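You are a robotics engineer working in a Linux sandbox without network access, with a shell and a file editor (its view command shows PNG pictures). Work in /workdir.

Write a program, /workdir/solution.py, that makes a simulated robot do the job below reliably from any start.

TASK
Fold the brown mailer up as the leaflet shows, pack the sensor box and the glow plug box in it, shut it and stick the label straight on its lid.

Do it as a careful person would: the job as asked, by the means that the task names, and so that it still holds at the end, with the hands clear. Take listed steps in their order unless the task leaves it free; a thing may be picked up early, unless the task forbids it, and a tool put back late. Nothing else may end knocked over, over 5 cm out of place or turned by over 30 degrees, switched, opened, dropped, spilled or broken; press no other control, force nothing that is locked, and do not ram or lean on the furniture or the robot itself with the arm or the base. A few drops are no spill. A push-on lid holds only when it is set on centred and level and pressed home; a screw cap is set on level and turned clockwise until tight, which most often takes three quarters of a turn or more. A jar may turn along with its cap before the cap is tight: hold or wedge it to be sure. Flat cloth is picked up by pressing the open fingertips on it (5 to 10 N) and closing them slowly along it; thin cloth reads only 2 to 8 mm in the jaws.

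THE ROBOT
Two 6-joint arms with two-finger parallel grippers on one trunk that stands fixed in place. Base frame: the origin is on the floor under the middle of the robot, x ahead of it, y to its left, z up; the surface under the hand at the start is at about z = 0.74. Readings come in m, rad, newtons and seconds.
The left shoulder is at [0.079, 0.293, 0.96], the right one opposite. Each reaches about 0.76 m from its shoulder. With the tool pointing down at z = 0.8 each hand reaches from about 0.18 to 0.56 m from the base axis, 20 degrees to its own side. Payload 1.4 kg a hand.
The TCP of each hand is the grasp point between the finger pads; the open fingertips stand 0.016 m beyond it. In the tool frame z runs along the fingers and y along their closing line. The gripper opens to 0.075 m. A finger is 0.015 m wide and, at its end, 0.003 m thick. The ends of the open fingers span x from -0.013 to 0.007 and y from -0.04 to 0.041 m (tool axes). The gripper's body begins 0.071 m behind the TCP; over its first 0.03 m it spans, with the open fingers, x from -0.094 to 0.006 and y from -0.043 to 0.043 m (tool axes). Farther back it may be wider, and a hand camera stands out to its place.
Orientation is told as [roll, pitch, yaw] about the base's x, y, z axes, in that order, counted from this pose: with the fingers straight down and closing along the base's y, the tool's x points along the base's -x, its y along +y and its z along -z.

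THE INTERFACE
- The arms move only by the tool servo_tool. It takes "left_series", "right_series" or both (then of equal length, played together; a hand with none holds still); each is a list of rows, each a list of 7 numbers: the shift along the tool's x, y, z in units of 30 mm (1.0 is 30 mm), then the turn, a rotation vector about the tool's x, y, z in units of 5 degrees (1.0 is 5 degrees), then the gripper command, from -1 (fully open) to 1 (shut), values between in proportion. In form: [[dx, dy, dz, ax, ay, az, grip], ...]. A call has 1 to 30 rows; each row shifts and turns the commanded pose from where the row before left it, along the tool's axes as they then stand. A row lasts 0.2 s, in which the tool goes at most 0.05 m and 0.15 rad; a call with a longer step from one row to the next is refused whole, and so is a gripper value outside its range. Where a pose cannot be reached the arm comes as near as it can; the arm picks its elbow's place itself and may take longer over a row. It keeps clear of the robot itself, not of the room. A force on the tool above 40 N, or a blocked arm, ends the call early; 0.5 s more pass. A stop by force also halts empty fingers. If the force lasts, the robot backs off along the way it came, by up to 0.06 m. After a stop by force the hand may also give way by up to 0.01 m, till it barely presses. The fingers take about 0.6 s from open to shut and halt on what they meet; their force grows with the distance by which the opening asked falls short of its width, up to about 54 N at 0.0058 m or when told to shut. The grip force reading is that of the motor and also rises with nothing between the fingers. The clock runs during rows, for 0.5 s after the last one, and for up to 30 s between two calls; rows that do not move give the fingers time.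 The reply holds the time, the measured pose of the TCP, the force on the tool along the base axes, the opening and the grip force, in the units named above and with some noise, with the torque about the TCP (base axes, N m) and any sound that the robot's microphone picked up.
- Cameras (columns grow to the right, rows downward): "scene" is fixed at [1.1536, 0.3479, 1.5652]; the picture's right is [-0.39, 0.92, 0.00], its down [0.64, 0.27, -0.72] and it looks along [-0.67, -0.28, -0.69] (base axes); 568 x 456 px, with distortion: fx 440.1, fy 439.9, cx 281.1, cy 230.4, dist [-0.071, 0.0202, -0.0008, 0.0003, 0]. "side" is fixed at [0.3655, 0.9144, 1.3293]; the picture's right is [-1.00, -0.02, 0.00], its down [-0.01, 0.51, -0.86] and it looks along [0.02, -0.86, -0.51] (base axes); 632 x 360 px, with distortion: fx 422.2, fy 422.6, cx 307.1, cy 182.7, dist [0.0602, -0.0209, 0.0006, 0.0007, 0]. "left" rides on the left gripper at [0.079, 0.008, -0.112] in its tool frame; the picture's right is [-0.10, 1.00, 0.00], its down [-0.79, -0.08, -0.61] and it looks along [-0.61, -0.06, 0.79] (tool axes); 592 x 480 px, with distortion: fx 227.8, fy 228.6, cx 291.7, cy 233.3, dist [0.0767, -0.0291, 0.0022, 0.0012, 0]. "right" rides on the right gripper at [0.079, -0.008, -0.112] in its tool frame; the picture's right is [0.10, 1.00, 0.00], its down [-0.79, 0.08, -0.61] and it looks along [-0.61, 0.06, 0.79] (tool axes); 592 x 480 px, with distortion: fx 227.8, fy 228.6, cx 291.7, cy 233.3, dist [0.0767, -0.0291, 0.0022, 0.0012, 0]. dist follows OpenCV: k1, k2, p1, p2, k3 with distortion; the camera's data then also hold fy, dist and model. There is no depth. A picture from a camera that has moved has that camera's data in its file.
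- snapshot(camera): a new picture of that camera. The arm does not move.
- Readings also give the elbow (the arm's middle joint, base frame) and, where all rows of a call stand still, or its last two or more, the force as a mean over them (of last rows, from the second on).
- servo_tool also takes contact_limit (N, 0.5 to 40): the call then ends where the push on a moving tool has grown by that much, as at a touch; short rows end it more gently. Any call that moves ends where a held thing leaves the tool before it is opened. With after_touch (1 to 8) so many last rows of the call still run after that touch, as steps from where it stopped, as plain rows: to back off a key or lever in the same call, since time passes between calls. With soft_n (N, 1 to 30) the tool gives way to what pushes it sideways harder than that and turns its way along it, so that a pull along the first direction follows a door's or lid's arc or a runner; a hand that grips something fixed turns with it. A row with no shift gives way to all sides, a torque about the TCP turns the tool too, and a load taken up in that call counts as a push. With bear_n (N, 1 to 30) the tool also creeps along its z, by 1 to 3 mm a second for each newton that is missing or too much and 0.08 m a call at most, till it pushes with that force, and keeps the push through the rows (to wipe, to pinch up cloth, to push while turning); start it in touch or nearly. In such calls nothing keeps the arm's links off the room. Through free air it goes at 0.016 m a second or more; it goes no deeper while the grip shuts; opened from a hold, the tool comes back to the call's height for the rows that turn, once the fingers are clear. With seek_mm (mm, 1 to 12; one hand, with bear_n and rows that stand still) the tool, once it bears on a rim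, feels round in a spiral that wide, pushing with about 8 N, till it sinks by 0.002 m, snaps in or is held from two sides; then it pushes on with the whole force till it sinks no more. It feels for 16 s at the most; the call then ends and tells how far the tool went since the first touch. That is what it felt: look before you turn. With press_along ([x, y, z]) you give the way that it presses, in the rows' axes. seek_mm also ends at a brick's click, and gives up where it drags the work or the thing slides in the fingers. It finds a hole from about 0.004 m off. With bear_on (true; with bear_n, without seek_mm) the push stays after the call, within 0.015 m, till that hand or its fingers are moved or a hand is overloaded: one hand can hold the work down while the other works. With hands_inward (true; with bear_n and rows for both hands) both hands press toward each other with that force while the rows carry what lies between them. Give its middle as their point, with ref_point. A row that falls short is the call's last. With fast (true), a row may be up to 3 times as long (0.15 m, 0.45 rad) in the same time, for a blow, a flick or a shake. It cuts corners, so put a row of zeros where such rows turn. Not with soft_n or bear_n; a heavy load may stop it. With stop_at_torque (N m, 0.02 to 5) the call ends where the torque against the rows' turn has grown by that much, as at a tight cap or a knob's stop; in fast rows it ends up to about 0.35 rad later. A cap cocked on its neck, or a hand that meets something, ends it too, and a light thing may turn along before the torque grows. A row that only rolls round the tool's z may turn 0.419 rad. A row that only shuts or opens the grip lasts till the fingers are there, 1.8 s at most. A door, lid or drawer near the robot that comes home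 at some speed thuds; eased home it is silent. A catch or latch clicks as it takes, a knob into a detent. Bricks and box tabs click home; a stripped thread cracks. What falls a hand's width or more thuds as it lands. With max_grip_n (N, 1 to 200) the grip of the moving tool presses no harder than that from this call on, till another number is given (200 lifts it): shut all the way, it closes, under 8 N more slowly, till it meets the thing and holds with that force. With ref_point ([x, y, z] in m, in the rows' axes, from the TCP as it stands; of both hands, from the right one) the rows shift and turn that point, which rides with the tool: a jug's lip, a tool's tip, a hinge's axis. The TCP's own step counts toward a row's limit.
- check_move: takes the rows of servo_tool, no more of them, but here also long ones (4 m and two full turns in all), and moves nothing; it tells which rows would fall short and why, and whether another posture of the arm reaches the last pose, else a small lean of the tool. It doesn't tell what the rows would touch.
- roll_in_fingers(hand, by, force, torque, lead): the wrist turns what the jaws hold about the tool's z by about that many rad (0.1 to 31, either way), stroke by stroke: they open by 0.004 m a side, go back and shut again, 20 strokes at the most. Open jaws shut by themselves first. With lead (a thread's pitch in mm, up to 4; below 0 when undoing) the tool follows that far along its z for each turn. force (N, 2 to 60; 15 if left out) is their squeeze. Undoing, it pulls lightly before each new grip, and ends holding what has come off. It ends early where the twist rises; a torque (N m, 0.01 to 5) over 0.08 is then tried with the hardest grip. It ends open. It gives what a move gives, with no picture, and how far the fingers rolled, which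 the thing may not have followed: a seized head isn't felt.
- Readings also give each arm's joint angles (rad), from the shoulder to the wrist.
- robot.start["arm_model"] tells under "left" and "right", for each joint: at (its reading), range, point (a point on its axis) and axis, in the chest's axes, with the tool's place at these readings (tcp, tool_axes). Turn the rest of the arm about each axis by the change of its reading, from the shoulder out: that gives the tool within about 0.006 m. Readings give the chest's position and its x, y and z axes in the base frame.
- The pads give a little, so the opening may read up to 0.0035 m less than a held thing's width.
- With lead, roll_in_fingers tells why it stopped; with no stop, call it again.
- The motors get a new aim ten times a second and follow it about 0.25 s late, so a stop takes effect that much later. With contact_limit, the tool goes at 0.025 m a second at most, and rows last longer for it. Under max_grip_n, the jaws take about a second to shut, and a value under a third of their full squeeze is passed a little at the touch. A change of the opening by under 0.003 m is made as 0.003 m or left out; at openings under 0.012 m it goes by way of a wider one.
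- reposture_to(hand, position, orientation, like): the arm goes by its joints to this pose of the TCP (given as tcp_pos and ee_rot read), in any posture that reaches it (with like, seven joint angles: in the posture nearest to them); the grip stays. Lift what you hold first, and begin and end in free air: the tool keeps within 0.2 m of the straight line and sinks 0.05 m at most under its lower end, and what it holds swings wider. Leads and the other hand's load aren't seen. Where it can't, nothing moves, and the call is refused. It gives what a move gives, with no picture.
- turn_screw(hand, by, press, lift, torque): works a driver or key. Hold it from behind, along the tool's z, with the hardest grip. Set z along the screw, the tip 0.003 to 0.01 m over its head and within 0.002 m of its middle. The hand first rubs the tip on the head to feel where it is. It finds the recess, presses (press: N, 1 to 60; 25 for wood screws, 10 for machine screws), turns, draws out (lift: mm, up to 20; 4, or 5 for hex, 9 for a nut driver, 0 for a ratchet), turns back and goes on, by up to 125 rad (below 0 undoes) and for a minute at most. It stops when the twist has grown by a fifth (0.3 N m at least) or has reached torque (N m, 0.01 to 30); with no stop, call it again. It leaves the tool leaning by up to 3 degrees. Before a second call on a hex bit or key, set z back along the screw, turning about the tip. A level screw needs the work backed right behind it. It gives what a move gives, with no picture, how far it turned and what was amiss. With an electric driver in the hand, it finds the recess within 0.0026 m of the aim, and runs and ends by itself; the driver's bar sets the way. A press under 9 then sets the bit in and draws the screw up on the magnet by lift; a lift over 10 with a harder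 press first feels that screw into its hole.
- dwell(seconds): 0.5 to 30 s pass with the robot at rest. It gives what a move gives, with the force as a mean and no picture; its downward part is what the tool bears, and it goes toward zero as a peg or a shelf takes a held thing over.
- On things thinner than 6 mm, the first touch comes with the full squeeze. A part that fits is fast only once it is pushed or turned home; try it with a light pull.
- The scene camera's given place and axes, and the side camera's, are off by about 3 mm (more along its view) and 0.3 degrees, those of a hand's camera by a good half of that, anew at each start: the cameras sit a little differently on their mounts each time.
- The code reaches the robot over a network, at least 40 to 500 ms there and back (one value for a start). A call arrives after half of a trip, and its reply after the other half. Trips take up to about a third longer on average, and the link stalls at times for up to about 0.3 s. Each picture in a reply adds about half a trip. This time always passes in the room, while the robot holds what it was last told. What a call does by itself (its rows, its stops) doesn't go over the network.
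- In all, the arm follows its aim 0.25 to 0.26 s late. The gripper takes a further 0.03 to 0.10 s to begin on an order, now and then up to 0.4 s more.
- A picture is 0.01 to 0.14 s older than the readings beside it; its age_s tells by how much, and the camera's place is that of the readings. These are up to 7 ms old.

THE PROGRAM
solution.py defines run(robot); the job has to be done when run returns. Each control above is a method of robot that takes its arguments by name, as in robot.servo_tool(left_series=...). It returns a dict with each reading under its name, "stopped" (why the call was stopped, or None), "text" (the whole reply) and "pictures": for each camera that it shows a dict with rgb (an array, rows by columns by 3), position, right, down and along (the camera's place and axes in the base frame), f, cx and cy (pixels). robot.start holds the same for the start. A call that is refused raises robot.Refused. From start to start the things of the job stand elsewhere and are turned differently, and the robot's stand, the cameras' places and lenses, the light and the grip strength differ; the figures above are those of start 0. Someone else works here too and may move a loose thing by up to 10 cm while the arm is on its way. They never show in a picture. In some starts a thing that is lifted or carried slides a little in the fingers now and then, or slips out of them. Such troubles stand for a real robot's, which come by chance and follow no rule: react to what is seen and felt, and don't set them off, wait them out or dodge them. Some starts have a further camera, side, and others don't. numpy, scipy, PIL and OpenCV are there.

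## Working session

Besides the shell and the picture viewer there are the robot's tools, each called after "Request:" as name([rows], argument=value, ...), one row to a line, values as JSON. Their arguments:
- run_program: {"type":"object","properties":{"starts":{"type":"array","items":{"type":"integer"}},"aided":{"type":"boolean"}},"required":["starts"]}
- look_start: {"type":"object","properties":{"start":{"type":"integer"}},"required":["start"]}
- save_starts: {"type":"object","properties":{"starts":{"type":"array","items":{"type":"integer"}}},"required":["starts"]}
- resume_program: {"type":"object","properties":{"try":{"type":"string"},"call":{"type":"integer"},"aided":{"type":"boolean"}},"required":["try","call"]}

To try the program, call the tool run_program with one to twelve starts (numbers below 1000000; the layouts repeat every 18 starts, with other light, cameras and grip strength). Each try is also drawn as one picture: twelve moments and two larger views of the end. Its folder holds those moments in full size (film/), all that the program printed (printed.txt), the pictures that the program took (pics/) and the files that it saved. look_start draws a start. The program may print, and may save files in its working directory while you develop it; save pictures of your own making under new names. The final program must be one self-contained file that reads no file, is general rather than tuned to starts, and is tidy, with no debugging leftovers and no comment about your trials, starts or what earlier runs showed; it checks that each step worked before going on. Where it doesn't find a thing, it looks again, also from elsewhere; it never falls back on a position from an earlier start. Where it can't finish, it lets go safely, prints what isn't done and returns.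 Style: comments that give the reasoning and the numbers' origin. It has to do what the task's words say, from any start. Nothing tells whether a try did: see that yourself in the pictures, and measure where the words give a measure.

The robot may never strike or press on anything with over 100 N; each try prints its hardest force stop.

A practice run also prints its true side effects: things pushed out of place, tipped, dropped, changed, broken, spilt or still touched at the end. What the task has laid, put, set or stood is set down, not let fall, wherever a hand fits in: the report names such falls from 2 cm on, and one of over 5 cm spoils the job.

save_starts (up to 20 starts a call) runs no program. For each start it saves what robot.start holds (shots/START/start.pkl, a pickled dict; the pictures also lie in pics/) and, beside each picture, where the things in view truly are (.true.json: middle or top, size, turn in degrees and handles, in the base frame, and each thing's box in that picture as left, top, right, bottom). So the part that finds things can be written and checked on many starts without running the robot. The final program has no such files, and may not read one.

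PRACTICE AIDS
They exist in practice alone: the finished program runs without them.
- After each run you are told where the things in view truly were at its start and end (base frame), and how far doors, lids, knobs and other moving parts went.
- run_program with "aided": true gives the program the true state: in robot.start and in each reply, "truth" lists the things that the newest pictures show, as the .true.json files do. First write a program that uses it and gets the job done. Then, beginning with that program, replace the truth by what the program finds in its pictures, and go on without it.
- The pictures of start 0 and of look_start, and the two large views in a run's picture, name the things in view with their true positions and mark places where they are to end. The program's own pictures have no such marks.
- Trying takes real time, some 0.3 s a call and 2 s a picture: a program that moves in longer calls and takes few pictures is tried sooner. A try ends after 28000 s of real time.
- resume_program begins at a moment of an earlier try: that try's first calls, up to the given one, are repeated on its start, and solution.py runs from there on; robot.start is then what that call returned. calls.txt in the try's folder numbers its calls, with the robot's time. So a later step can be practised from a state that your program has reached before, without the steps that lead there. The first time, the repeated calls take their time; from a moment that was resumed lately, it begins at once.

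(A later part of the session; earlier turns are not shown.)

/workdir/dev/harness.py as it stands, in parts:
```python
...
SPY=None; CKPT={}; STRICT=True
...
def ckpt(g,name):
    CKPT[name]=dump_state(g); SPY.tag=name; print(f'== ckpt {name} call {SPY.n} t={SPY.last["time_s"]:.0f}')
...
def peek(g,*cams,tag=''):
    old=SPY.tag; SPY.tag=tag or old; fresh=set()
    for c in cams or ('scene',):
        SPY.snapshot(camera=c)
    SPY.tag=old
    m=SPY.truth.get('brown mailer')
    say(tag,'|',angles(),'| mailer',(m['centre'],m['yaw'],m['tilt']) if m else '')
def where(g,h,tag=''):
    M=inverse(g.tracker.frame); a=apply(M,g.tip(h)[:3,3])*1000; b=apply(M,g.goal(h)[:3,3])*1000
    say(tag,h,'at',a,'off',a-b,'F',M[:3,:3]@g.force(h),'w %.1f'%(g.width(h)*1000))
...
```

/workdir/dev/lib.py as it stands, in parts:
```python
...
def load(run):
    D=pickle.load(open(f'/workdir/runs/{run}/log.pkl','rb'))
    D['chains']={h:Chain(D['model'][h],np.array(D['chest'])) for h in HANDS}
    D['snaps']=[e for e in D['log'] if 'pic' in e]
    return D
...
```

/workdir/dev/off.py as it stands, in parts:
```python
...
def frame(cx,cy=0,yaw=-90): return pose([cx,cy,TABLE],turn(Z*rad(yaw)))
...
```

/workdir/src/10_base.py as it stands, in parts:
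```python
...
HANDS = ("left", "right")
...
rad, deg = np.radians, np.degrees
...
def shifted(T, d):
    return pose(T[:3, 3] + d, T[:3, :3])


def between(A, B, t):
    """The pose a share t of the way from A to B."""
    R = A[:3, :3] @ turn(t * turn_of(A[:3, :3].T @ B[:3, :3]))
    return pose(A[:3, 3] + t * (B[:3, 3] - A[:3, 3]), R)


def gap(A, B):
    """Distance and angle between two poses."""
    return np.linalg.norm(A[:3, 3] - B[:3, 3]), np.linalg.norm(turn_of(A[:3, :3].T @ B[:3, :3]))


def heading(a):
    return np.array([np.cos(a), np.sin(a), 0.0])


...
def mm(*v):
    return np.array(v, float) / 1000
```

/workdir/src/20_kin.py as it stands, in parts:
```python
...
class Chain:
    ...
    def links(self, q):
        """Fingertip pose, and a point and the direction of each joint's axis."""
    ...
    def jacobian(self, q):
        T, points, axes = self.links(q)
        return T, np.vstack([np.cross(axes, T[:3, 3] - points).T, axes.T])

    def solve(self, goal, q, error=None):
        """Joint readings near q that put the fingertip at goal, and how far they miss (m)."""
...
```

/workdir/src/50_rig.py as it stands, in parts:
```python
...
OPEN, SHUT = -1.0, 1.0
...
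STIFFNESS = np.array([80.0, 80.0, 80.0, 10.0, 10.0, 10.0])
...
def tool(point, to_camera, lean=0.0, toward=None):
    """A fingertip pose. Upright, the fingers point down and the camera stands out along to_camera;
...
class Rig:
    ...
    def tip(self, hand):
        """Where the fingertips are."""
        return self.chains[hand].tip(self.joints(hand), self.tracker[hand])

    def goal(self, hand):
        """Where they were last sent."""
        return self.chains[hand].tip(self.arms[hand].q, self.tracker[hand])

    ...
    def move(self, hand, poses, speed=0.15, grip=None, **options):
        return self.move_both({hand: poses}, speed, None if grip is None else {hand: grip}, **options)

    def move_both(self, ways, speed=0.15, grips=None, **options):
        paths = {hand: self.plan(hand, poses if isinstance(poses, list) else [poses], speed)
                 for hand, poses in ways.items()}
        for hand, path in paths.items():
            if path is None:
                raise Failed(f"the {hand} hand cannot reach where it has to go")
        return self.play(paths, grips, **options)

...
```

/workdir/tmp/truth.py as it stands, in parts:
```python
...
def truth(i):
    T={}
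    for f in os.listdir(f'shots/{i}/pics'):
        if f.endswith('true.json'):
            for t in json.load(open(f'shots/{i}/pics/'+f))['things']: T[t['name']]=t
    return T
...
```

```bash
cd /workdir && cat dev/harness.py dev/build.py dev/e2.py dev/e5.py dev/off.py dev/lib.py dev/show.py
```

```text
# ================= DEV HARNESS =================
import pickle, base64, traceback, zlib
np.set_printoptions(precision=1,suppress=True,linewidth=200)
class Spy:
    def __init__(s,robot):
        s.r=robot; s.start=robot.start; s.n=0; s.log=[]; s.truth={}; s.last=robot.start; s.rig=None; s.tag=''
        s.note(robot.start)
    def note(s,r):
        for t in r.get('truth') or []: s.truth[t['name']]=t
    def __getattr__(s,name):
        f=getattr(s.r,name)
        def call(**kw):
            s.n+=1
            r=f(**kw)
            e=dict(n=s.n,name=name,kw=kw,tag=s.tag,r={k:v for k,v in r.items() if k not in('pictures','text','truth')})
            if name=='snapshot':
                c=kw['camera']; p=dict(r['pictures'][c]); p['rgb']=cv2.imencode('.png',np.asarray(p['rgb']))[1].tobytes(); e['pic']=p; e['truth']=r.get('truth'); s.note(r)
                e['q']={h:np.array(s.last[h+'_joint angles'])[JOINTS] for h in HANDS}; e['w']={h:s.last[h+'_gripper_width'] for h in HANDS}
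            elif 'time_s' in r:
                s.last=r
                x=[f'{k}: {v}' for k,v in r.items() if k not in s.start and 'allow' not in k and 'mean force' not in k and k not in('truth','pictures')]
                if r['stopped'] or x: print(f'   [{s.n}] !!',r['stopped'] or '',*x)
                if STRICT and any('out of reach' in k for k in r): s.log.append(e); raise RuntimeError('short')
            if s.rig is not None:
                e['x']=s.rig.tracker.x.copy(); e['qd']={h:s.rig.arms[h].q.copy() for h in HANDS}; e['lead']={h:s.rig.arms[h].lead.copy() for h in HANDS}; e['trim']={h:s.rig.arms[h].trim.copy() for h in HANDS}
                if name=='snapshot': e['cov']=s.rig.tracker.cov.astype('f8').copy()
            s.log.append(e)
            return r
        return call
SPY=None; CKPT={}; STRICT=True
def say(*a): print(f'[{SPY.n} t={SPY.last["time_s"]:.0f}]',*a)
def dump_state(g):
    d={k:v for k,v in g.__dict__.items() if k not in('robot','chains','arms','tracker','reading','fixed_cameras')}
    return dict(n=SPY.n,x=g.tracker.x.copy(),cov=g.tracker.cov.copy(),arms={h:{k:(v.copy() if hasattr(v,'copy') else v) for k,v in a.__dict__.items() if k!='chain'} for h,a in g.arms.items()},
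                model=SPY.model,chest=SPY.chest,cams=g.fixed_cameras,extra=pickle.loads(pickle.dumps(d)),reading={k:v for k,v in SPY.last.items() if k not in('pictures','truth')},truth=dict(SPY.truth))
def ckpt(g,name):
    CKPT[name]=dump_state(g); SPY.tag=name; print(f'== ckpt {name} call {SPY.n} t={SPY.last["time_s"]:.0f}')
def angles(*keys):
    return ' '.join(f"{n[13:]}={t['now']:.0f}" for n,t in SPY.truth.items() if 'now' in t and (abs(t['now'])>0.6 or keys) and (not keys or any(k in n for k in keys)))
def peek(g,*cams,tag=''):
    old=SPY.tag; SPY.tag=tag or old; fresh=set()
    for c in cams or ('scene',):
        SPY.snapshot(camera=c)
    SPY.tag=old
    m=SPY.truth.get('brown mailer')
    say(tag,'|',angles(),'| mailer',(m['centre'],m['yaw'],m['tilt']) if m else '')
def where(g,h,tag=''):
    M=inverse(g.tracker.frame); a=apply(M,g.tip(h)[:3,3])*1000; b=apply(M,g.goal(h)[:3,3])*1000
    say(tag,h,'at',a,'off',a-b,'F',M[:3,:3]@g.force(h),'w %.1f'%(g.width(h)*1000))
def run(robot):
    global SPY
    SPY=Spy(robot)
    st=pickle.loads(zlib.decompress(base64.b64decode(RESUME))) if RESUME else None
    if st:
        SPY.start=dict(st['reading']); SPY.start.update(arm_model=st['model'],pictures={c:None for c in st['cams']}); SPY.start['chest position']=st['chest']; SPY.n=st['n']; SPY.last=SPY.start; SPY.truth=st['truth']
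    SPY.model=SPY.start['arm_model']; SPY.chest=SPY.start['chest position']
    g=make(SPY); SPY.rig=g
    if st:
        g.tracker.x=st['x']; g.tracker.cov=st['cov']; g.__dict__.update(st['extra'])
        for h in HANDS: g.arms[h].__dict__.update(st['arms'][h]); g.arms[h].push=np.r_[g.arms[h].push,np.zeros(6)][:6]
    try: experiment(g)
    except Exception: traceback.print_exc(limit=-4)
    ckpt(g,'end')
    pickle.dump(dict(log=SPY.log,ckpt=CKPT,model=SPY.model,chest=SPY.chest,start=None if st else robot.start),open('log.pkl','wb'))
def make(robot): return (Job if 'Job' in globals() else Rig)(robot)
import sys,glob,pickle,base64,zlib
# build.py exp.py [run ckpt]   |  build.py final
src=''.join(open(f).read() for f in sorted(glob.glob('/workdir/src/*.py')))
if sys.argv[1]!='final':
    res=''
    if len(sys.argv)>2:
        st=pickle.load(open(f'/workdir/runs/{sys.argv[2]}/log.pkl','rb'))['ckpt'][sys.argv[3]]
        res=base64.b64encode(zlib.compress(pickle.dumps(st))).decode(); print('resume',sys.argv[2],'call',st['n'])
    src+=open('/workdir/dev/harness.py').read()+open(sys.argv[1]).read()+f'\nRESUME={res!r}\n'
compile(src,'solution.py','exec')
open('/workdir/solution.py','w').write(src)
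def calibrate(g):
    tr=g.tracker; S=g.robot.start['pictures']
    v=g.view('scene',S['scene']); pl,sc=find_blank([v],tr); tr.expect_place(pl,0.01,0.05); tr.update([v])
    for h in HANDS: say(h,tr.update([g.view(h,S[h])],(30,20,12,8,5,3,3)))
    c=apply(tr.frame,[0,0.04,0]); 
    for h in HANDS:
        o='right' if h=='left' else 'left'; s=-SIDE[h]
        g.move(o,tool([0.3,-s*0.36,0.93],-X),grip=SHUT)
        for d,a,lean,tw in [((0,0.04,0.15),180,0,0),((0.02,0.04,0.11),130,30,130),((0.0,0.05,0.12),80,20,160),((0.04,0.02,0.12),130,30,60),((-0.03,0.04,0.11),220,30,120),((-0.02,0.03,0.10),170,20,170)]:
            g.move(h,tool(c+np.array(d)*[1,s,1],heading(s*rad(a)),lean,heading(s*rad(tw))),speed=0.2,grip=SHUT); where(g,h)
            x0=g.tip(h); f=tr.update([g.view(h)]); say('fit %.2f'%f,(g.tip(h)[:3,3]-x0[:3,3])*1000)
    g.move(h,tool([0.3,s*0.36,0.93],-X))
    say(tr.x[:2]*1000,deg(tr.x[2]))
def experiment(g):
    calibrate(g); ckpt(g,'cal')
    # pictures of the right gripper from the left camera
    for a in (90,180,0+25,135):
        g.move('right',tool([0.36,-0.12,0.84],heading(rad(-a-90)) if a<170 else heading(rad(-180+90))),grip=SHUT)
        g.move('left',tool([0.36,0.04,0.90],-X,55,Y),grip=OPEN)
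        peek(g,'left')
    g.set_grip('right',OPEN); peek(g,'left')
    g.move_both({'left':tool([0.3,0.25,0.9],-X),'right':tool([0.3,-0.3,0.9],-X)},grips={'left':SHUT,'right':SHUT})
    M=g.tracker.frame
    for lean in (0,35):
        T=tool(apply(M,mm(-130,0,20)),heading(rad(140)),lean); g.move('left',T); where(g,'left'); g.settle('left'); where(g,'left','settled')
        for z in (10,5,0,-5,-10,-15,-20,20):
            g.move('left',tool(apply(M,mm(-130,0,z)),heading(rad(140)),lean),speed=0.04); where(g,'left',f'z{z}')
def experiment(g):
    tr=g.tracker; M=tr.frame; h='right'
    def W(x,y,z,cam,lean=0,to=None): return tr.frame@tool(mm(x,y,z),heading(rad(cam)),lean,None if to is None else heading(rad(to)))
    def true(n): return SPY.truth['brown mailer '+n]['now']
    x=45; tilt=5
    def P(a,w,N=0,z=0,y=-46):
        piv=apply(M,mm(x,y,2.8))
        T=shifted(about(piv,-M[:3,0]*rad(a))@W(x,y-w/2,2.8,0,tilt,0),Z*z/1000)
        return (T,np.r_[-N*Z,np.cross(piv-T[:3,3],-N*Z)])
    for k in range(4):
        a=true('front wall')
        if a>42: break
        w=min(75,8+66.3*np.cos(rad(a))+2)
        g.move(h,[P(2,75,z=10)],grip=OPEN); g.move(h,[P(2,w,z=8)],grip=opening(w/1000)); g.move(h,[P(2,w),P(2,w,22)],0.05); where(g,h)
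        g.set_grip(h,opening((w-14)/1000),max_grip_n=10); where(g,h); w2=g.width(h)*1000
        g.move(h,[P(b,w2,22,y=-46-(w-w2)/2) for b in np.linspace(2,36,7)[1:]],speed=0.06); where(g,h); peek(g,h)
        g.set_grip(h,OPEN); g.move(h,[P(36,75,z=10),P(2,75,z=10)],0.08); peek(g,h)
    ckpt(g,'front2')
    for w in (60,45,30,15,5):
        g.move(h,[P(-5*(w>20),w,8,z=2,y=-50)],0.05,grip=opening(w/1000),max_grip_n=200); where(g,h)
    g.set_grip(h,SHUT); peek(g,h)
    def G(a,N=8): return (about(apply(M,mm(x,-54,1.4)),-M[:3,0]*rad(a))@W(x,-54,6,0,tilt,0),-N*Z)
    for a in (0,15,25,35):
        g.move(h,[G(0)],0.05); g.set_grip(h,SHUT); g.move(h,[G(a)],0.05); where(g,h); peek(g,h); g.move(h,[G(0,0)],0.05); g.set_grip(h,OPEN); peek(g,h,tag='free')
    g.robot.dwell(seconds=20); peek(g,h)
    ckpt(g,'front3')
import sys; sys.path.insert(0,'/workdir/dev')
from lib import *
D=load('005_start5'); CH=D['chains']
Q0={h:CH[h].at.copy() for h in HANDS}
def frame(cx,cy=0,yaw=-90): return pose([cx,cy,TABLE],turn(Z*rad(yaw)))
def Wm(x,y,z,cam,lean=0,to=None): return tool(mm(x,y,z),heading(rad(cam)),lean,None if to is None else heading(rad(to)))
def ik(h,T,q=None):
    best=None
    seeds=[q] if q is not None else [Q0[h]+[0,0,0,0,0,d] for d in (0,-1.2,1.2)]
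    for s in seeds:
        qq,m=CH[h].solve(T,s)
        if best is None or m<best[1]-1e-4: best=(qq,m)
    return best
def trace(h,poses,w=0):
    q=None; out=[]
    for T in poses:
        q,m=ik(h,T,q); out.append((q,m,CH[h].margin(q),off_box(arm_balls(CH[h],q,None,w),BEAM)))
    return out
if __name__=='__main__':
    print(CH['right'].range)
    for c in (0.335,0.38):
      for cy in (0,0.06):
        for yaw in (-90,-110):
            M=frame(c,cy,yaw); s=f'c={c} cy={cy} yaw={yaw}: '
            for tilt in (0,10,20,30):
                P=[M@about(mm(50,-52,2),-X*rad(a))@Wm(50,-87,2,0,tilt,0) for a in range(0,75,5)]
                o=trace('right',P,0.07); ok=[m<1e-3 and mg>0.04 for q,m,mg,b in o]+[False]
                s+=f' t{tilt}: {5*(ok.index(False)-1)} beam {o[0][3]*1000:.0f} |'
            print(s)
    print('anvil end: largest lean away')
    for c in (0.28,0.335):
        for cy in (0,0.06):
            M=frame(c,cy); s=f'c={c} cy={cy}: '
            for tilt in (0,15,30,40):
                P=[M@shifted(about(mm(50,0,0),-X*rad(a))@pose(mm(0,0,30))@Wm(50,0,0,0,tilt,0),mm(0,108,93)) for a in range(-10,60,5)]
                o=trace('right',P); ok=[m<1e-3 and mg>0.04 for q,m,mg,b in o]+[False]
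                s+=f' t{tilt}: {5*(ok.index(False)-1)-10} |'
            print(s)
import glob, pickle, sys, json, os
sys.path.insert(0,'/workdir/tmp')
for _f in sorted(glob.glob('/workdir/src/*.py')): exec(compile(open(_f).read(),_f,'exec'))
np.set_printoptions(precision=2,suppress=True,linewidth=200)
def draw(view,state,sc=1):
    im=cv2.resize(view.rgb[:,:,::-1],None,fx=sc,fy=sc,interpolation=cv2.INTER_CUBIC); poses=panel_poses(state)
    frames = np.array([poses[name] for name in NAMES])[RIM_OWNER]
    P = np.einsum("nij,nj->ni", frames[:, :3, :3], RIM_PLACE) + frames[:, :3, 3]
    hid=hidden_by_panels(poses,view.eye,P,RIM_OWNER)
    for uv in view.project(P[~hid]): cv2.circle(im,tuple((((uv+0.5)*sc-0.5)*8).astype(int)),4,(255,0,0),-1,cv2.LINE_AA,3)
    return im
def grid(ims,cols,out='/workdir/tmp/a.png'):
    H=max(i.shape[0] for i in ims);W=max(i.shape[1] for i in ims)
    ims=[cv2.copyMakeBorder(np.ascontiguousarray(i),0,H-i.shape[0],0,W-i.shape[1],0) for i in ims]
    while len(ims)%cols: ims.append(np.zeros_like(ims[0]))
    cv2.imwrite(out,np.vstack([np.hstack(ims[i:i+cols]) for i in range(0,len(ims),cols)]))
def load(run):
    D=pickle.load(open(f'/workdir/runs/{run}/log.pkl','rb'))
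    D['chains']={h:Chain(D['model'][h],np.array(D['chest'])) for h in HANDS}
    D['snaps']=[e for e in D['log'] if 'pic' in e]
    return D
def getview(D,e):
    p=dict(e['pic']); p['rgb']=cv2.imdecode(np.frombuffer(p['rgb'],np.uint8),1)
    v=View(e['kw']['camera'],p,e['q']); tr=Tracker(D['chains']); tr.x=e['x'].copy(); tr.cov=e['cov'].copy(); tr.place(v); v.widths=e['w']
    return v,tr
import sys; sys.path.insert(0,'/workdir/dev')
from lib import *
# show.py run cols size [first last] [cams]   -> crops about the mailer for fixed cameras
D=load(sys.argv[1]); cols=int(sys.argv[2]); size=int(sys.argv[3]); lo=int(sys.argv[4]) if len(sys.argv)>4 else 0; hi=int(sys.argv[5]) if len(sys.argv)>5 else 1e9
cams=sys.argv[6].split(',') if len(sys.argv)>6 else None; span=float(sys.argv[7]) if len(sys.argv)>7 else 0.2
ims=[]
for e in D['snaps']:
    if not lo<=e['n']<=hi or (cams and cams!=['all'] and e['kw']['camera'] not in cams): continue
    v,tr=getview(D,e); im=v.rgb[:,:,::-1]
    if v.camera not in HANDS:
        c=np.r_[tr.x[:2],0.79]; uv=v.project(c); r=span*v.focal[0]/np.linalg.norm(c-v.eye); s=size/(2*r)
        im=cv2.warpAffine(im,np.array([[s,0,size/2-s*uv[0]],[0,s,size*0.4-s*uv[1]]]),(size,int(size*0.8)),flags=cv2.INTER_CUBIC)
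    else: im=cv2.resize(im[::-1,::-1],(size,int(size*0.8)),interpolation=cv2.INTER_AREA)
    im=im.copy(); cv2.putText(im,f"{e['n']} {v.camera} {e['tag']}",(3,14),0,0.5,(0,0,255),2); ims.append(im)
print(len(ims)); grid(ims,cols)
```

View /workdir/start0/pics/000_scene.png

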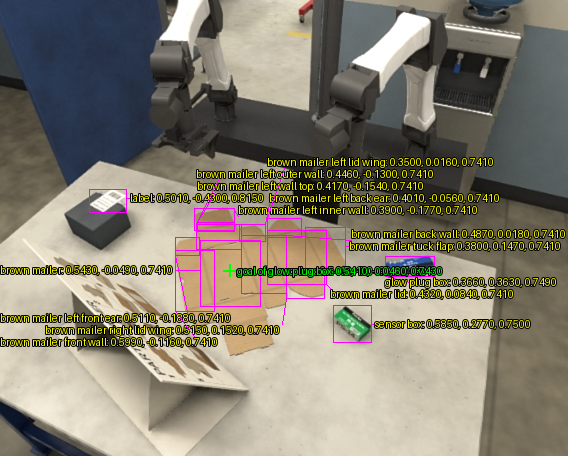

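```bash
cd /workdir && ls runs/021_start5 runs/021_start5/film pics start0 start0/pics shots/5 shots/5/pics; cat runs/021_start5/printed.txt | tail -60; cat shots/5/pics/000_scene.true.json | head -c 5000
```

```text
pics:

runs/021_start5:
calls.txt
film
film.png
log.pkl
pics
printed.txt
solution.py

runs/021_start5/film:
00_92s.png
01_102s.png
02_109s.png
03_126s.png
04_136s.png
05_144s.png
06_154s.png
07_163s.png
08_172s.png
09_193s.png
10_224s.png
11_224s.png

shots/5:
pics
start.pkl

shots/5/pics:
000_left.json
000_left.png
000_left.true.json
000_right.json
000_right.png
000_right.true.json
000_scene.json
000_scene.png
000_scene.true.json
000_side.json
000_side.png
000_side.true.json

start0:
pics

start0/pics:
000_left.json
000_left.png
000_right.json
000_right.png
000_scene.json
000_scene.png
000_side.json
000_side.png
[50 t=96]  right at [ 45.7 -92.7   0.8] off [ 0.7 -9.3 -3.4] F [-1.  -1.4 25.3] w 74.9
[51 t=102]  right at [ 45.1 -91.3   1.1] off [ 0.1 -7.8 -3. ] F [-1.2 -0.5 23.2] w 72.2
[52 t=105]  right at [ 43.8 -79.1  19. ] off [-1.2 -2.5 -5. ] F [ 0.7 -3.3 20.7] w 62.8
[53 t=105]  | front wall=42 | mailer ([0.379, 0.004, 0.741], -88.0, 0)
[56 t=109]  | front wall=14 | mailer ([0.379, 0.004, 0.742], -88.0, 0)
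[59 t=113]  right at [ 47.  -91.3   1.6] off [ 2.  -8.2 -2.5] F [-2.1 -0.3 22.1] w 74.5
[60 t=119]  right at [ 48.2 -89.8   1.1] off [ 3.2 -6.7 -3. ] F [-2.3 -0.8 23.2] w 70.6
[61 t=122]  right at [ 45.3 -78.5  18.8] off [ 0.3 -2.2 -4.8] F [ 0.2 -2.4 21.1] w 62.8
[62 t=122]  | front wall=47 | mailer ([0.379, 0.004, 0.741], -88.0, 0)
[65 t=126]  | front wall=19 | mailer ([0.381, 0.005, 0.742], -88.0, 0)
[68 t=131]  right at [ 45.9 -89.8   2. ] off [ 0.9 -7.6 -2. ] F [-0.1  0.2 23. ] w 74.5
[69 t=136]  right at [ 47.2 -87.3   1.1] off [ 2.2 -5.  -3. ] F [-1.2 -0.7 22. ] w 67.5
[70 t=140]  right at [ 45.6 -76.1  18.1] off [ 0.6 -0.3 -4.5] F [ 2.3 -3.2 21.5] w 61.2
[71 t=140]  | front wall=54 | mailer ([0.381, 0.005, 0.741], -88.0, 0)
[74 t=144]  | front wall=24 | mailer ([0.38, 0.005, 0.742], -88.0, 0)
[77 t=148]  right at [ 46.2 -89.4   1.4] off [ 1.2 -8.1 -2.6] F [-1.9  0.7 21.2] w 71.8
[78 t=154]  right at [ 45.9 -87.5   1.1] off [ 0.9 -6.1 -2.9] F [-1.9 -0.2 21.4] w 65.5
[79 t=157]  right at [ 44.4 -75.5  17.9] off [-0.6 -0.4 -4.2] F [ 1.9 -3.  19.9] w 59.7
[80 t=157]  | front wall=58 | mailer ([0.38, 0.005, 0.741], -88.0, 0)
[83 t=161]  | front wall=27 | mailer ([0.38, 0.005, 0.742], -88.0, 0)
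== ckpt front2 call 83 t=161
[84 t=163]  right at [ 47.6 -90.6   2.6] off [  2.6 -10.7   0.4] F [-1.9  0.3  9.5] w 59.7
[85 t=164]  right at [ 48.5 -90.    6.6] off [  3.5 -17.6   3.8] F [ 0.1 -6.6 13.6] w 46.0
[86 t=165]  right at [ 46.7 -80.5  14.6] off [  1.7 -15.6  11.2] F [-1.6 -4.8 17.1] w 32.8
[87 t=167]  right at [ 47.  -73.2  30.2] off [  2.  -15.7  25.4] F [-0.2 -7.7 24.5] w 19.1
[88 t=168]  right at [ 47.3 -62.9  36.8] off [  2.3 -10.4  32. ] F [-0.5 -6.6 26.3] w 12.5
[90 t=169]  | front wall=86 | mailer ([0.396, 0.005, 0.741], -90.0, 0)
[93 t=172]  right at [ 44.2 -43.2  40.4] off [-0.8 10.8 34.4] F [ 0.8 -1.3 24.2] w 2.7
[94 t=172]  | front wall=86 | mailer ([0.396, 0.005, 0.741], -90.0, 0)
[97 t=176] free | front wall=48 | mailer ([0.406, 0.006, 0.742], -89.0, 0)
[100 t=180]  right at [ 44.2 -48.    2.8] off [-0.8  4.8 -3.1] F [ 3.1 -4.4  7.4] w 2.3
[101 t=180]  | front wall=101 | mailer ([0.386, 0.008, 0.741], -89.0, 0)
[104 t=184] free | front wall=54 right back ear=1 | mailer ([0.393, 0.007, 0.742], -88.0, 0)
[107 t=189]  right at [ 42.6 -32.4   7.7] off [-2.4 19.7  2.1] F [ 1.8 -4.4  8.7] w 2.3
[108 t=189]  | front wall=104 back wall=2 right back ear=1 | mailer ([0.401, 0.01, 0.744], -88.0, 2)
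[111 t=193] free | front wall=57 right back ear=1 | mailer ([0.39, 0.006, 0.742], -88.0, 0)
[114 t=198]  right at [ 42.2 -29.5  19.2] off [-2.8 21.9 14. ] F [ 0.5 -4.1 13.7] w 2.7
[115 t=198]  | front wall=106 left outer wall=1 right outer wall=2 back wall=9 right back ear=1 | mailer ([0.401, 0.01, 0.75], -88.0, 9)
[118 t=202] free | front wall=60 right back ear=1 | mailer ([0.385, 0.005, 0.742], -88.0, 0)
[120 t=224]  | front wall=60 right back ear=1 | mailer ([0.385, 0.005, 0.742], -88.0, 0)
== ckpt front3 call 120 t=224
== ckpt end call 120 t=224
{"time_s": 0.0, "things": [{"name": "brown mailer", "centre": [0.344, 0.004, 0.741], "size": [0.186, 0.108, 0.003], "yaw": -88.0, "tilt": 0, "foot_top_z": [0.74, 0.743], "box": [220, 181, 286, 251]}, {"name": "sensor box", "centre": [0.43, 0.476, 0.75], "size": [0.075, 0.042, 0.021], "yaw": -87.0, "tilt": 0, "foot_top_z": [0.74, 0.761], "box": [253, 75, 274, 97]}, {"name": "brown mailer inside", "top": [0.348, 0.004, 0.743], "size": [0.142, 0.081], "yaw": -88.0}, {"name": "glow plug box", "centre": [0.455, 0.292, 0.749], "size": [0.115, 0.03, 0.019], "yaw": 173.0, "tilt": 0, "foot_top_z": [0.74, 0.759], "box": [259, 118, 307, 132]}, {"name": "label", "centre": [0.396, -0.409, 0.815], "size": [0.056, 0.08, 0.0], "yaw": -106.0, "tilt": 0, "foot_top_z": [0.815, 0.816], "box": [288, 352, 346, 394]}, {"name": "brown mailer left inner wall", "centre": [0.337, 0.204, 0.741], "handles": [[0.337, 0.229, 0.741]], "moves": "turns", "axis": [1.0, 0.03, 0.0], "pivot": [0.338, 0.171, 0.741], "now": 0.0, "shut_open": [90.0, 0.0], "box": [222, 144, 263, 165]}, {"name": "brown mailer left wall top", "centre": [0.338, 0.168, 0.741], "moves": "turns", "axis": [1.0, 0.03, 0.0], "pivot": [0.339, 0.164, 0.741], "now": 0.0, "shut_open": [90.0, 0.0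], "box": [218, 160, 263, 168]}, {"name": "brown mailer front wall", "centre": [0.257, 0.001, 0.741], "moves": "turns", "axis": [-0.03, 1.0, 0.0], "pivot": [0.29, 0.002, 0.741], "now": 0.0, "shut_open": [90.0, 0.0], "box": [189, 188, 230, 255]}, {"name": "brown mailer right front ear", "centre": [0.261, -0.113, 0.741], "handles": [[0.266, -0.131, 0.741]], "moves": "turns", "axis": [-1.0, -0.03, 0.0], "pivot": [0.258, -0.089, 0.741], "now": -0.0, "shut_open": [90.0, 0.0], "box": [196, 250, 232, 274]}, {"name": "brown mailer left outer wall", "centre": [0.34, 0.131, 0.741], "moves": "turns", "axis": [1.0, 0.03, 0.0], "pivot": [0.341, 0.097, 0.741], "now": -0.0, "shut_open": [90.0, 0.0], "box": [217, 162, 269, 187]}, {"name": "brown mailer right outer wall", "centre": [0.348, -0.123, 0.741], "moves": "turns", "axis": [-1.0, -0.03, 0.0], "pivot": [0.347, -0.089, 0.741], "now": -0.0, "shut_open": [90.0, 0.0], "box": [230, 243, 293, 279]}, {"name": "brown mailer left front ear", "centre": [0.254, 0.115, 0.741], "handles": [[0.257, 0.133, 0.741]], "moves": "turns", "axis": [1.0, 0.03, 0.0], "pivot": [0.253, 0.091, 0.741], "now": -0.0, "shut_open": [90.0, 0.0], "box": [190, 173, 219, 192]}, {"name": "brown mailer left back ear", "centre": [0.426, 0.12, 0.741], "handles": [[0.422, 0.138, 0.741]], "moves": "turns", "axis": [1.0, 0.03, 0.0], "pivot": [0.429, 0.097, 0.741], "now": 0.0, "shut_open": [90.0, 0.0], "box": [268, 165, 299, 182]}, {"name": "brown mailer right wall top", "centre": [0.349, -0.16, 0.741], "moves": "turns", "axis": [-1.0, -0.03, 0.0], "pivot": [0.349, -0.156, 0.741], "now": 0.0, "shut_open": [90.0, 0.0], "box": [236, 270, 291, 280]}, {"name": "brown mailer right inner wall", "centre": [0.35, -0.196, 0.741], "handles": [[0.351, -0.221, 0.741]], "moves": "turns",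 "axis": [-1.0, -0.03, 0.0], "pivot": [0.349, -0.163, 0.741], "now": 0.0, "shut_open": [90.0, 0.0], "box": [237, 272, 297, 310]}, {"name": "brown mailer back wall", "centre": [0.431, 0.007, 0.741], "moves": "turns", "axis": [0.03, -1.0, 0.0], "pivot": [0.398, 0.006, 0.741], "now": -0.0, "shut_open": [90.0, 0.0], "box": [269, 178, 319, 242]}]}
```

```bash
cd /workdir && cat > tmp/g1.py <<'E'
import sys; sys.path.insert(0,'/workdir/dev')
from off import *
np.set_printoptions(precision=4,suppress=True)
for h in HANDS:
    c=CH[h]; print(h,c.at)
    for q in (np.zeros(6),np.array([0,0,np.pi/2,0,np.pi/2,0])):
        T,p,a=c.links(q); print(np.c_[p,a]); print(T)
E
python3 tmp/g1.py; python3 -c "import mujoco" ; python3 -c "import numba"; which gcc g++ cc
```

```text
left [0.2883 0.2461 1.6481 1.2502 1.5642 0.2901]
[[ 0.0601  0.2999  0.9189  0.      0.     -1.    ]
 [ 0.0801  0.2999  0.9598 -0.      1.      0.    ]
 [ 0.0801  0.2999  1.2238 -0.      1.      0.    ]
 [ 0.0201  0.2998  1.4689 -0.      1.     -0.    ]
 [-0.0194  0.2999  1.5429 -1.     -0.     -0.0001]
 [ 0.02    0.2646  1.5428 -0.0001  1.     -0.0001]]
[[ 1.     -0.      0.0001  0.0641]
 [ 0.0001  0.0001 -1.      0.1176]
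 [ 0.      1.      0.0001  1.5428]
 [ 0.      0.      0.      1.    ]]
[[ 0.0601  0.2999  0.9189  0.      0.     -1.    ]
 [ 0.0801  0.2999  0.9598 -0.      1.      0.    ]
 [ 0.0801  0.2999  1.2238 -0.      1.      0.    ]
 [ 0.3251  0.2998  1.2838 -0.      1.      0.    ]
 [ 0.3991  0.2999  1.3233 -0.0001 -0.      1.    ]
 [ 0.4344  0.2999  1.2839 -1.     -0.0001 -0.    ]]
[[ 0.     -0.0001  1.      0.5814]
 [-0.0001  1.      0.0001  0.2999]
 [-1.     -0.0001  0.      1.2399]
 [ 0.      0.      0.      1.    ]]
right [0.7896 0.3337 1.527  1.2732 1.5633 0.7857]
[[ 0.0601 -0.3001  0.9189  0.      0.      1.    ]
 [ 0.0801 -0.3001  0.9598 -0.0001  1.      0.    ]
 [ 0.0801 -0.3001  1.2237 -0.0001  1.      0.    ]
 [ 0.02   -0.3001  1.4687 -0.0001  1.      0.    ]
 [-0.0195 -0.3002  1.5428  1.      0.0001  0.    ]
 [ 0.0199 -0.2649  1.5427 -0.0001  1.     -0.    ]]
[[ 1.     -0.0001 -0.0001  0.0639]
 [ 0.0001 -0.      1.     -0.1179]
 [-0.0001 -1.     -0.      1.5428]
 [ 0.      0.      0.      1.    ]]
[[ 0.0601 -0.3001  0.9189  0.      0.      1.    ]
 [ 0.0801 -0.3001  0.9598 -0.0001  1.      0.    ]
 [ 0.0801 -0.3001  1.2237 -0.0001  1.      0.    ]
 [ 0.3251 -0.3001  1.2838 -0.0001  1.      0.    ]
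 [ 0.3991 -0.3001  1.3233  0.      0.     -1.    ]
 [ 0.4344 -0.3001  1.2839  1.      0.0001  0.0001]]
[[ 0.     -0.0001  1.      0.5814]
 [ 0.0001  1.      0.0001 -0.3001]
 [-1.      0.0001  0.      1.2399]
 [ 0.      0.      0.      1.    ]]Traceback (most recent call last):
  File "<string>", line 1, in <module>
    import numba
ModuleNotFoundError: No module named 'numba'
which: no gcc in (/usr/local/sbin:/usr/local/bin:/usr/sbin:/usr/bin:/sbin:/bin)
which: no g++ in (/usr/local/sbin:/usr/local/bin:/usr/sbin:/usr/bin:/sbin:/bin)
which: no cc in (/usr/local/sbin:/usr/local/bin:/usr/sbin:/usr/bin:/sbin:/bin)
```

```bash
cd /workdir && python3 - <<'E'
import mujoco, time, numpy as np
m=mujoco.MjModel.from_xml_string('<mujoco><worldbody><geom type="plane" size="1 1 .1"/><body pos="0 0 .1"><freejoint/><geom type="box" size=".05 .05 .001"/></body></worldbody></mujoco>')
d=mujoco.MjData(m); t=time.time(); mujoco.mj_step(m,d,10000); print(time.time()-t,d.qpos)
E
nproc; python3 -c "import matplotlib" ; python3 -c "import OpenGL"; echo $MUJOCO_GL
```

```text
0.04851579666137695 [ 1.71260220e-19  1.86393182e-17  8.92244580e-04  1.00000000e+00
  2.11210448e-17 -5.50542429e-21  1.14530432e-20]
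2
Traceback (most recent call last):
  File "<string>", line 1, in <module>
    import matplotlib
ModuleNotFoundError: No module named 'matplotlib'
```

```bash
cd /workdir && python3 - <<'E'
s=open('src/50_rig.py').read()
s+='''
    def correction(self, hand, axes):
        """The change of force, along the given axes, that would bring the fingertips to their goal."""
        J = self.chains[hand].jacobian(self.arms[hand].q)[1][:3]
        axes = np.array(axes)
        give = axes @ (J / STIFFNESS) @ J.T @ axes.T
        return np.linalg.solve(give, axes @ (self.goal(hand) - self.tip(hand))[:3, 3]) @ axes

    def drive(self, ways, step=0.012, axes=(X, Y, Z), limit=18.0, tolerance=0.003, tries=3, grips=None, **options):
        """Follows paths against a load. The arms give 3 to 7 mm a newton, so after every short
        step the force is raised by what they fell behind."""
        ways = {hand: [self.goal(hand)] + poses for hand, poses in ways.items()}
        stops = []
        for i in range(len(next(iter(ways.values()))) - 1):
            length = max(np.dot(gap(way[i], way[i + 1]), [1, 0.08]) for way in ways.values())
            n = max(1, int(np.ceil(length / step - 0.2)))
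            stops += [{hand: between(way[i], way[i + 1], (k + 1) / n) for hand, way in ways.items()} for k in range(n)]
        for i, stop in enumerate(stops + stops[-1:] * tries):
            behind = max(np.linalg.norm(np.array(axes) @ (self.goal(hand) - self.tip(hand))[:3, 3]) for hand in ways)
            if i >= len(stops) and behind < tolerance:
                break
            moves = {}
            for hand in ways:
                push = self.arms[hand].push[:3] + (0.9 * self.correction(hand, axes) if i else 0)
                moves[hand] = [(stop[hand], push * min(1, limit / max(np.linalg.norm(push), 1e-6)))]
            if not self.move_both(moves, 0.08, grips, **options):
                return False
        return True
'''
open('src/50_rig.py','w').write(s)
E
cat > dev/e6.py <<'E'
def experiment(g):
    tr=g.tracker; h='right'; o='left'
    def W(x,y,z,cam,lean=0,to=None): return tr.frame@tool(mm(x,y,z),heading(rad(cam)),lean,None if to is None else heading(rad(to)))
    def true(n): return SPY.truth['brown mailer '+n]['now']
    def sync():
        m=SPY.truth['brown mailer']; tr.x[:3]=[m['centre'][0]+0.001,m['centre'][1],rad(m['yaw'])]
    g.move(h,[shifted(g.goal(h),Z*0.09)]); sync()
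    def P(a,r=50,out=3):
        return W(25,-54-r*np.cos(rad(a))-out*np.sin(rad(a)),1.4+r*np.sin(rad(a))-out*np.cos(rad(a)),0,45,-70)
    g.move_both({h:[W(25,-105,95,0,45,-70)],o:[W(-10,45,100,-120,30,150)]},grips={h:SHUT,o:SHUT})
    g.move(h,[P(55,out=8)])
    g.move(o,[W(10,45,12,-120,30,150)]); g.drive({o:[W(10,45,6,-120,30,150)]}); g.move(o,[(W(10,45,3,-120,30,150),-20*Z)],0.05); where(g,o)
    a0=55
    for a in (105,120,135,150,165):
        g.drive({h:[P(b) for b in np.arange(a0+10,a+1,5)][1::2]+[P(a)]}); where(g,h); peek(g,'scene',tag=f'{a}'); print('   push',tr.frame[:3,:3].T@g.arms[h].push[:3])
        a0=int(0.7*(a-20))-5
        g.move(h,[(P(b),g.arms[h].push[:3]*max(0,(b-a0-10)/(a-a0-10))) for b in np.linspace(a,a0,6)[1:]],0.1); peek(g,'scene',tag='free'); sync()
    ckpt(g,'over')
    g.move(h,[P(a0-20),shifted(P(a0-20),Z*0.05)]); peek(g,'side',h)
E
python3 dev/build.py dev/e6.py 021_start5 front3
```

```text
resume 021_start5 call 120
```

Request:
resume_program(try="021_start5", call=120, aided=true)

```text
start 5: the program ran to its end; ended at 289 s after 63 calls; force stops 0; side effects: po mailer is still touched; picture: runs/022_start5/film.png
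truly, at the start (base frame, m): brown mailer middle [0.344, 0.004, 0.741], turned -88.0 degrees; sensor box middle [0.43, 0.476, 0.75], turned -87.0 degrees; brown mailer inside top [0.348, 0.004, 0.743], turned -88.0 degrees; glow plug box middle [0.455, 0.292, 0.749], turned 173.0 degrees; label middle [0.396, -0.409, 0.815], turned -106.0 degrees; brown mailer left inner wall middle [0.337, 0.204, 0.741], turned to 0.0 degrees (shut 90.0, open 0.0); brown mailer left wall top middle [0.338, 0.168, 0.741], turned to 0.0 degrees (shut 90.0, open 0.0); brown mailer front wall middle [0.257, 0.001, 0.741], turned to 0.0 degrees (shut 90.0, open 0.0); brown mailer right front ear middle [0.261, -0.113, 0.741], turned to -0.0 degrees (shut 90.0, open 0.0); brown mailer left outer wall middle [0.34, 0.131, 0.741], turned to -0.0 degrees (shut 90.0, open 0.0); brown mailer right outer wall middle [0.348, -0.123, 0.741], turned to -0.0 degrees (shut 90.0, open 0.0); brown mailer left front ear middle [0.254, 0.115, 0.741], turned to -0.0 degrees (shut 90.0, open 0.0); brown mailer left back ear middle [0.426, 0.12, 0.741], turned to 0.0 degrees (shut 90.0, open 0.0); brown mailer right wall top middle [0.349, -0.16, 0.741], turned to 0.0 degrees (shut 90.0, open 0.0); brown mailer right inner wall middle [0.35, -0.196, 0.741], turned to 0.0 degrees (shut 90.0, open 0.0); brown mailer back wall middle [0.431, 0.007, 0.741], turned to -0.0 degrees (shut 90.0, open 0.0)
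truly, at the end (base frame, m): brown mailer middle [0.388, 0.005, 0.741], turned -88.0 degrees; sensor box middle [0.43, 0.476, 0.75], turned -87.0 degrees; brown mailer inside top [0.392, 0.005, 0.743], turned -88.0 degrees; glow plug box middle [0.455, 0.292, 0.749], turned 173.0 degrees; label middle [0.396, -0.409, 0.815], turned -106.0 degrees; brown mailer back wall middle [0.476, 0.008, 0.742], turned to 0.0 degrees (shut 90.0, open 0.0); brown mailer front wall middle [0.336, 0.003, 0.775], turned to 93.5 degrees (shut 90.0, open 0.0); brown mailer right front ear middle [0.324, -0.105, 0.774], turned to -40.0 degrees (shut 90.0, open 0.0); brown mailer right back ear middle [0.478, -0.106, 0.742], turned to 1.0 degrees (shut 90.0, open 0.0); brown mailer left back ear middle [0.471, 0.121, 0.742], turned to 0.1 degrees (shut 90.0, open 0.0); brown mailer lid middle [0.562, 0.01, 0.742], turned to -0.0 degrees (shut 90.0, open 0.0); brown mailer right outer wall middle [0.392, -0.122, 0.742], turned to 0.3 degrees (shut 90.0, open 0.0); brown mailer left outer wall middle [0.384, 0.132, 0.742], turned to 0.3 degrees (shut 90.0, open 0.0); brown mailer left front ear middle [0.318, 0.111, 0.774], turned to -40.0 degrees (shut 90.0, open 0.0); brown mailer right lid wing middle [0.565, -0.097, 0.742], turned to 0.9 degrees (shut 90.0, open 0.0); brown mailer left lid wing middle [0.558, 0.117, 0.742], turned to 0.1 degrees (shut 90.0, open 0.0)
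truly, parts that move: brown mailer left inner wall turns from 90 (shut) to 0 (open) degrees: 0 at the start, 0 to 0 on the way, -0 at the end; brown mailer left wall top turns from 90 (shut) to 0 (open) degrees: 0 at the start, 0 to 0 on the way, -0 at the end; brown mailer front wall turns from 90 (shut) to 0 (open) degrees: 0 at the start, 0 to 160.9 on the way, 93.5 at the end; brown mailer right front ear turns from 90 (shut) to 0 (open) degrees: -0 at the start, -76.6 to -0 on the way, -40 at the end; brown mailer left outer wall turns from 90 (shut) to 0 (open) degrees: -0 at the start, -0 to 1.2 on the way, 0.3 at the end; brown mailer right outer wall turns from 90 (shut) to 0 (open) degrees: -0 at the start, -0 to 1.8 on the way, 0.3 at the end; brown mailer left front ear turns from 90 (shut) to 0 (open) degrees: -0 at the start, -76.6 to -0 on the way, -40 at the end; brown mailer left back ear turns from 90 (shut) to 0 (open) degrees: 0 at the start, 0 to 0.1 on the way, 0.1 at the end
[126 t=234]  left at [ 7.7 44.3  0.4] off [-2.3 -0.7 -2.6] F [-1.2 -4.  21. ] w 0.0
[132 t=240]  right at [ 23.1 -43.9  50. ] off [-2.   0.  -0.4] F [ 1.2 -4.8  1.5] w 0.0
[133 t=240] 105 | front wall=106 right back ear=1 right lid wing=1 | mailer ([0.385, 0.005, 0.742], -88.0, 0)
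   push [-0.4  5.1 -2.6]
[135 t=242] free | front wall=61 right back ear=1 right lid wing=1 | mailer ([0.385, 0.005, 0.741], -88.0, 0)
[142 t=249]  right at [ 25.4 -30.3  47.1] off [0.4 1.3 0.9] F [ 1.8 -4.3  0.7] w 0.0
[143 t=249] 120 | front wall=122 right back ear=1 right lid wing=1 | mailer ([0.385, 0.005, 0.742], -88.0, 0)
   push [-0.1  5.7 -3.2]
[145 t=251] free | front wall=68 right back ear=1 right lid wing=1 | mailer ([0.385, 0.005, 0.741], -88.0, 0)
[152 t=259]  right at [ 23.6 -21.2  39.8] off [-1.4 -0.4  0.9] F [ 2.9 -5.4  4. ] w 0.0
[153 t=259] 135 | front wall=135 right front ear=-1 left front ear=-1 right back ear=1 right lid wing=1 | mailer ([0.385, 0.005, 0.741], -88.0, 0)
   push [-0.2  4.7 -2.9]
[155 t=261] free | front wall=75 right front ear=-1 left front ear=-1 right back ear=1 right lid wing=1 | mailer ([0.385, 0.005, 0.741], -88.0, 0)
[164 t=271]  right at [ 23.1 -12.2  30.4] off [-1.9 -0.   1.4] F [  2.5 -11.8  12.4] w 0.0
[165 t=271] 150 | front wall=149 right front ear=-35 left front ear=-35 right back ear=1 right lid wing=1 | mailer ([0.385, 0.005, 0.741], -88.0, 0)
   push [ -1.6  13.2 -11.9]
[167 t=273] free | front wall=85 right front ear=-15 left front ear=-15 right back ear=1 right lid wing=1 | mailer ([0.385, 0.005, 0.741], -88.0, 0)
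[177 t=284]  right at [24.2 -7.3 19.5] off [-0.9 -0.8  2.3] F [  4.1 -14.3  14.8] w 0.0
[178 t=284] 165 | front wall=161 right front ear=-77 left front ear=-77 right back ear=1 right lid wing=1 | mailer ([0.388, 0.005, 0.741], -88.0, 0)
   push [ -3.1  13.  -12.1]
[180 t=286] free | front wall=94 right front ear=-40 left front ear=-40 right back ear=1 right lid wing=1 | mailer ([0.388, 0.005, 0.741], -88.0, 0)
== ckpt over call 180 t=286
[183 t=288]  | front wall=94 right front ear=-40 left front ear=-40 right back ear=1 right lid wing=1 | mailer ([0.388, 0.005, 0.741], -88.0, 0)
== ckpt end call 183 t=288
```

```bash
cd /workdir && python3 dev/show.py 022_start5 3 480 150 200 all 0.2
```

```text
8
```

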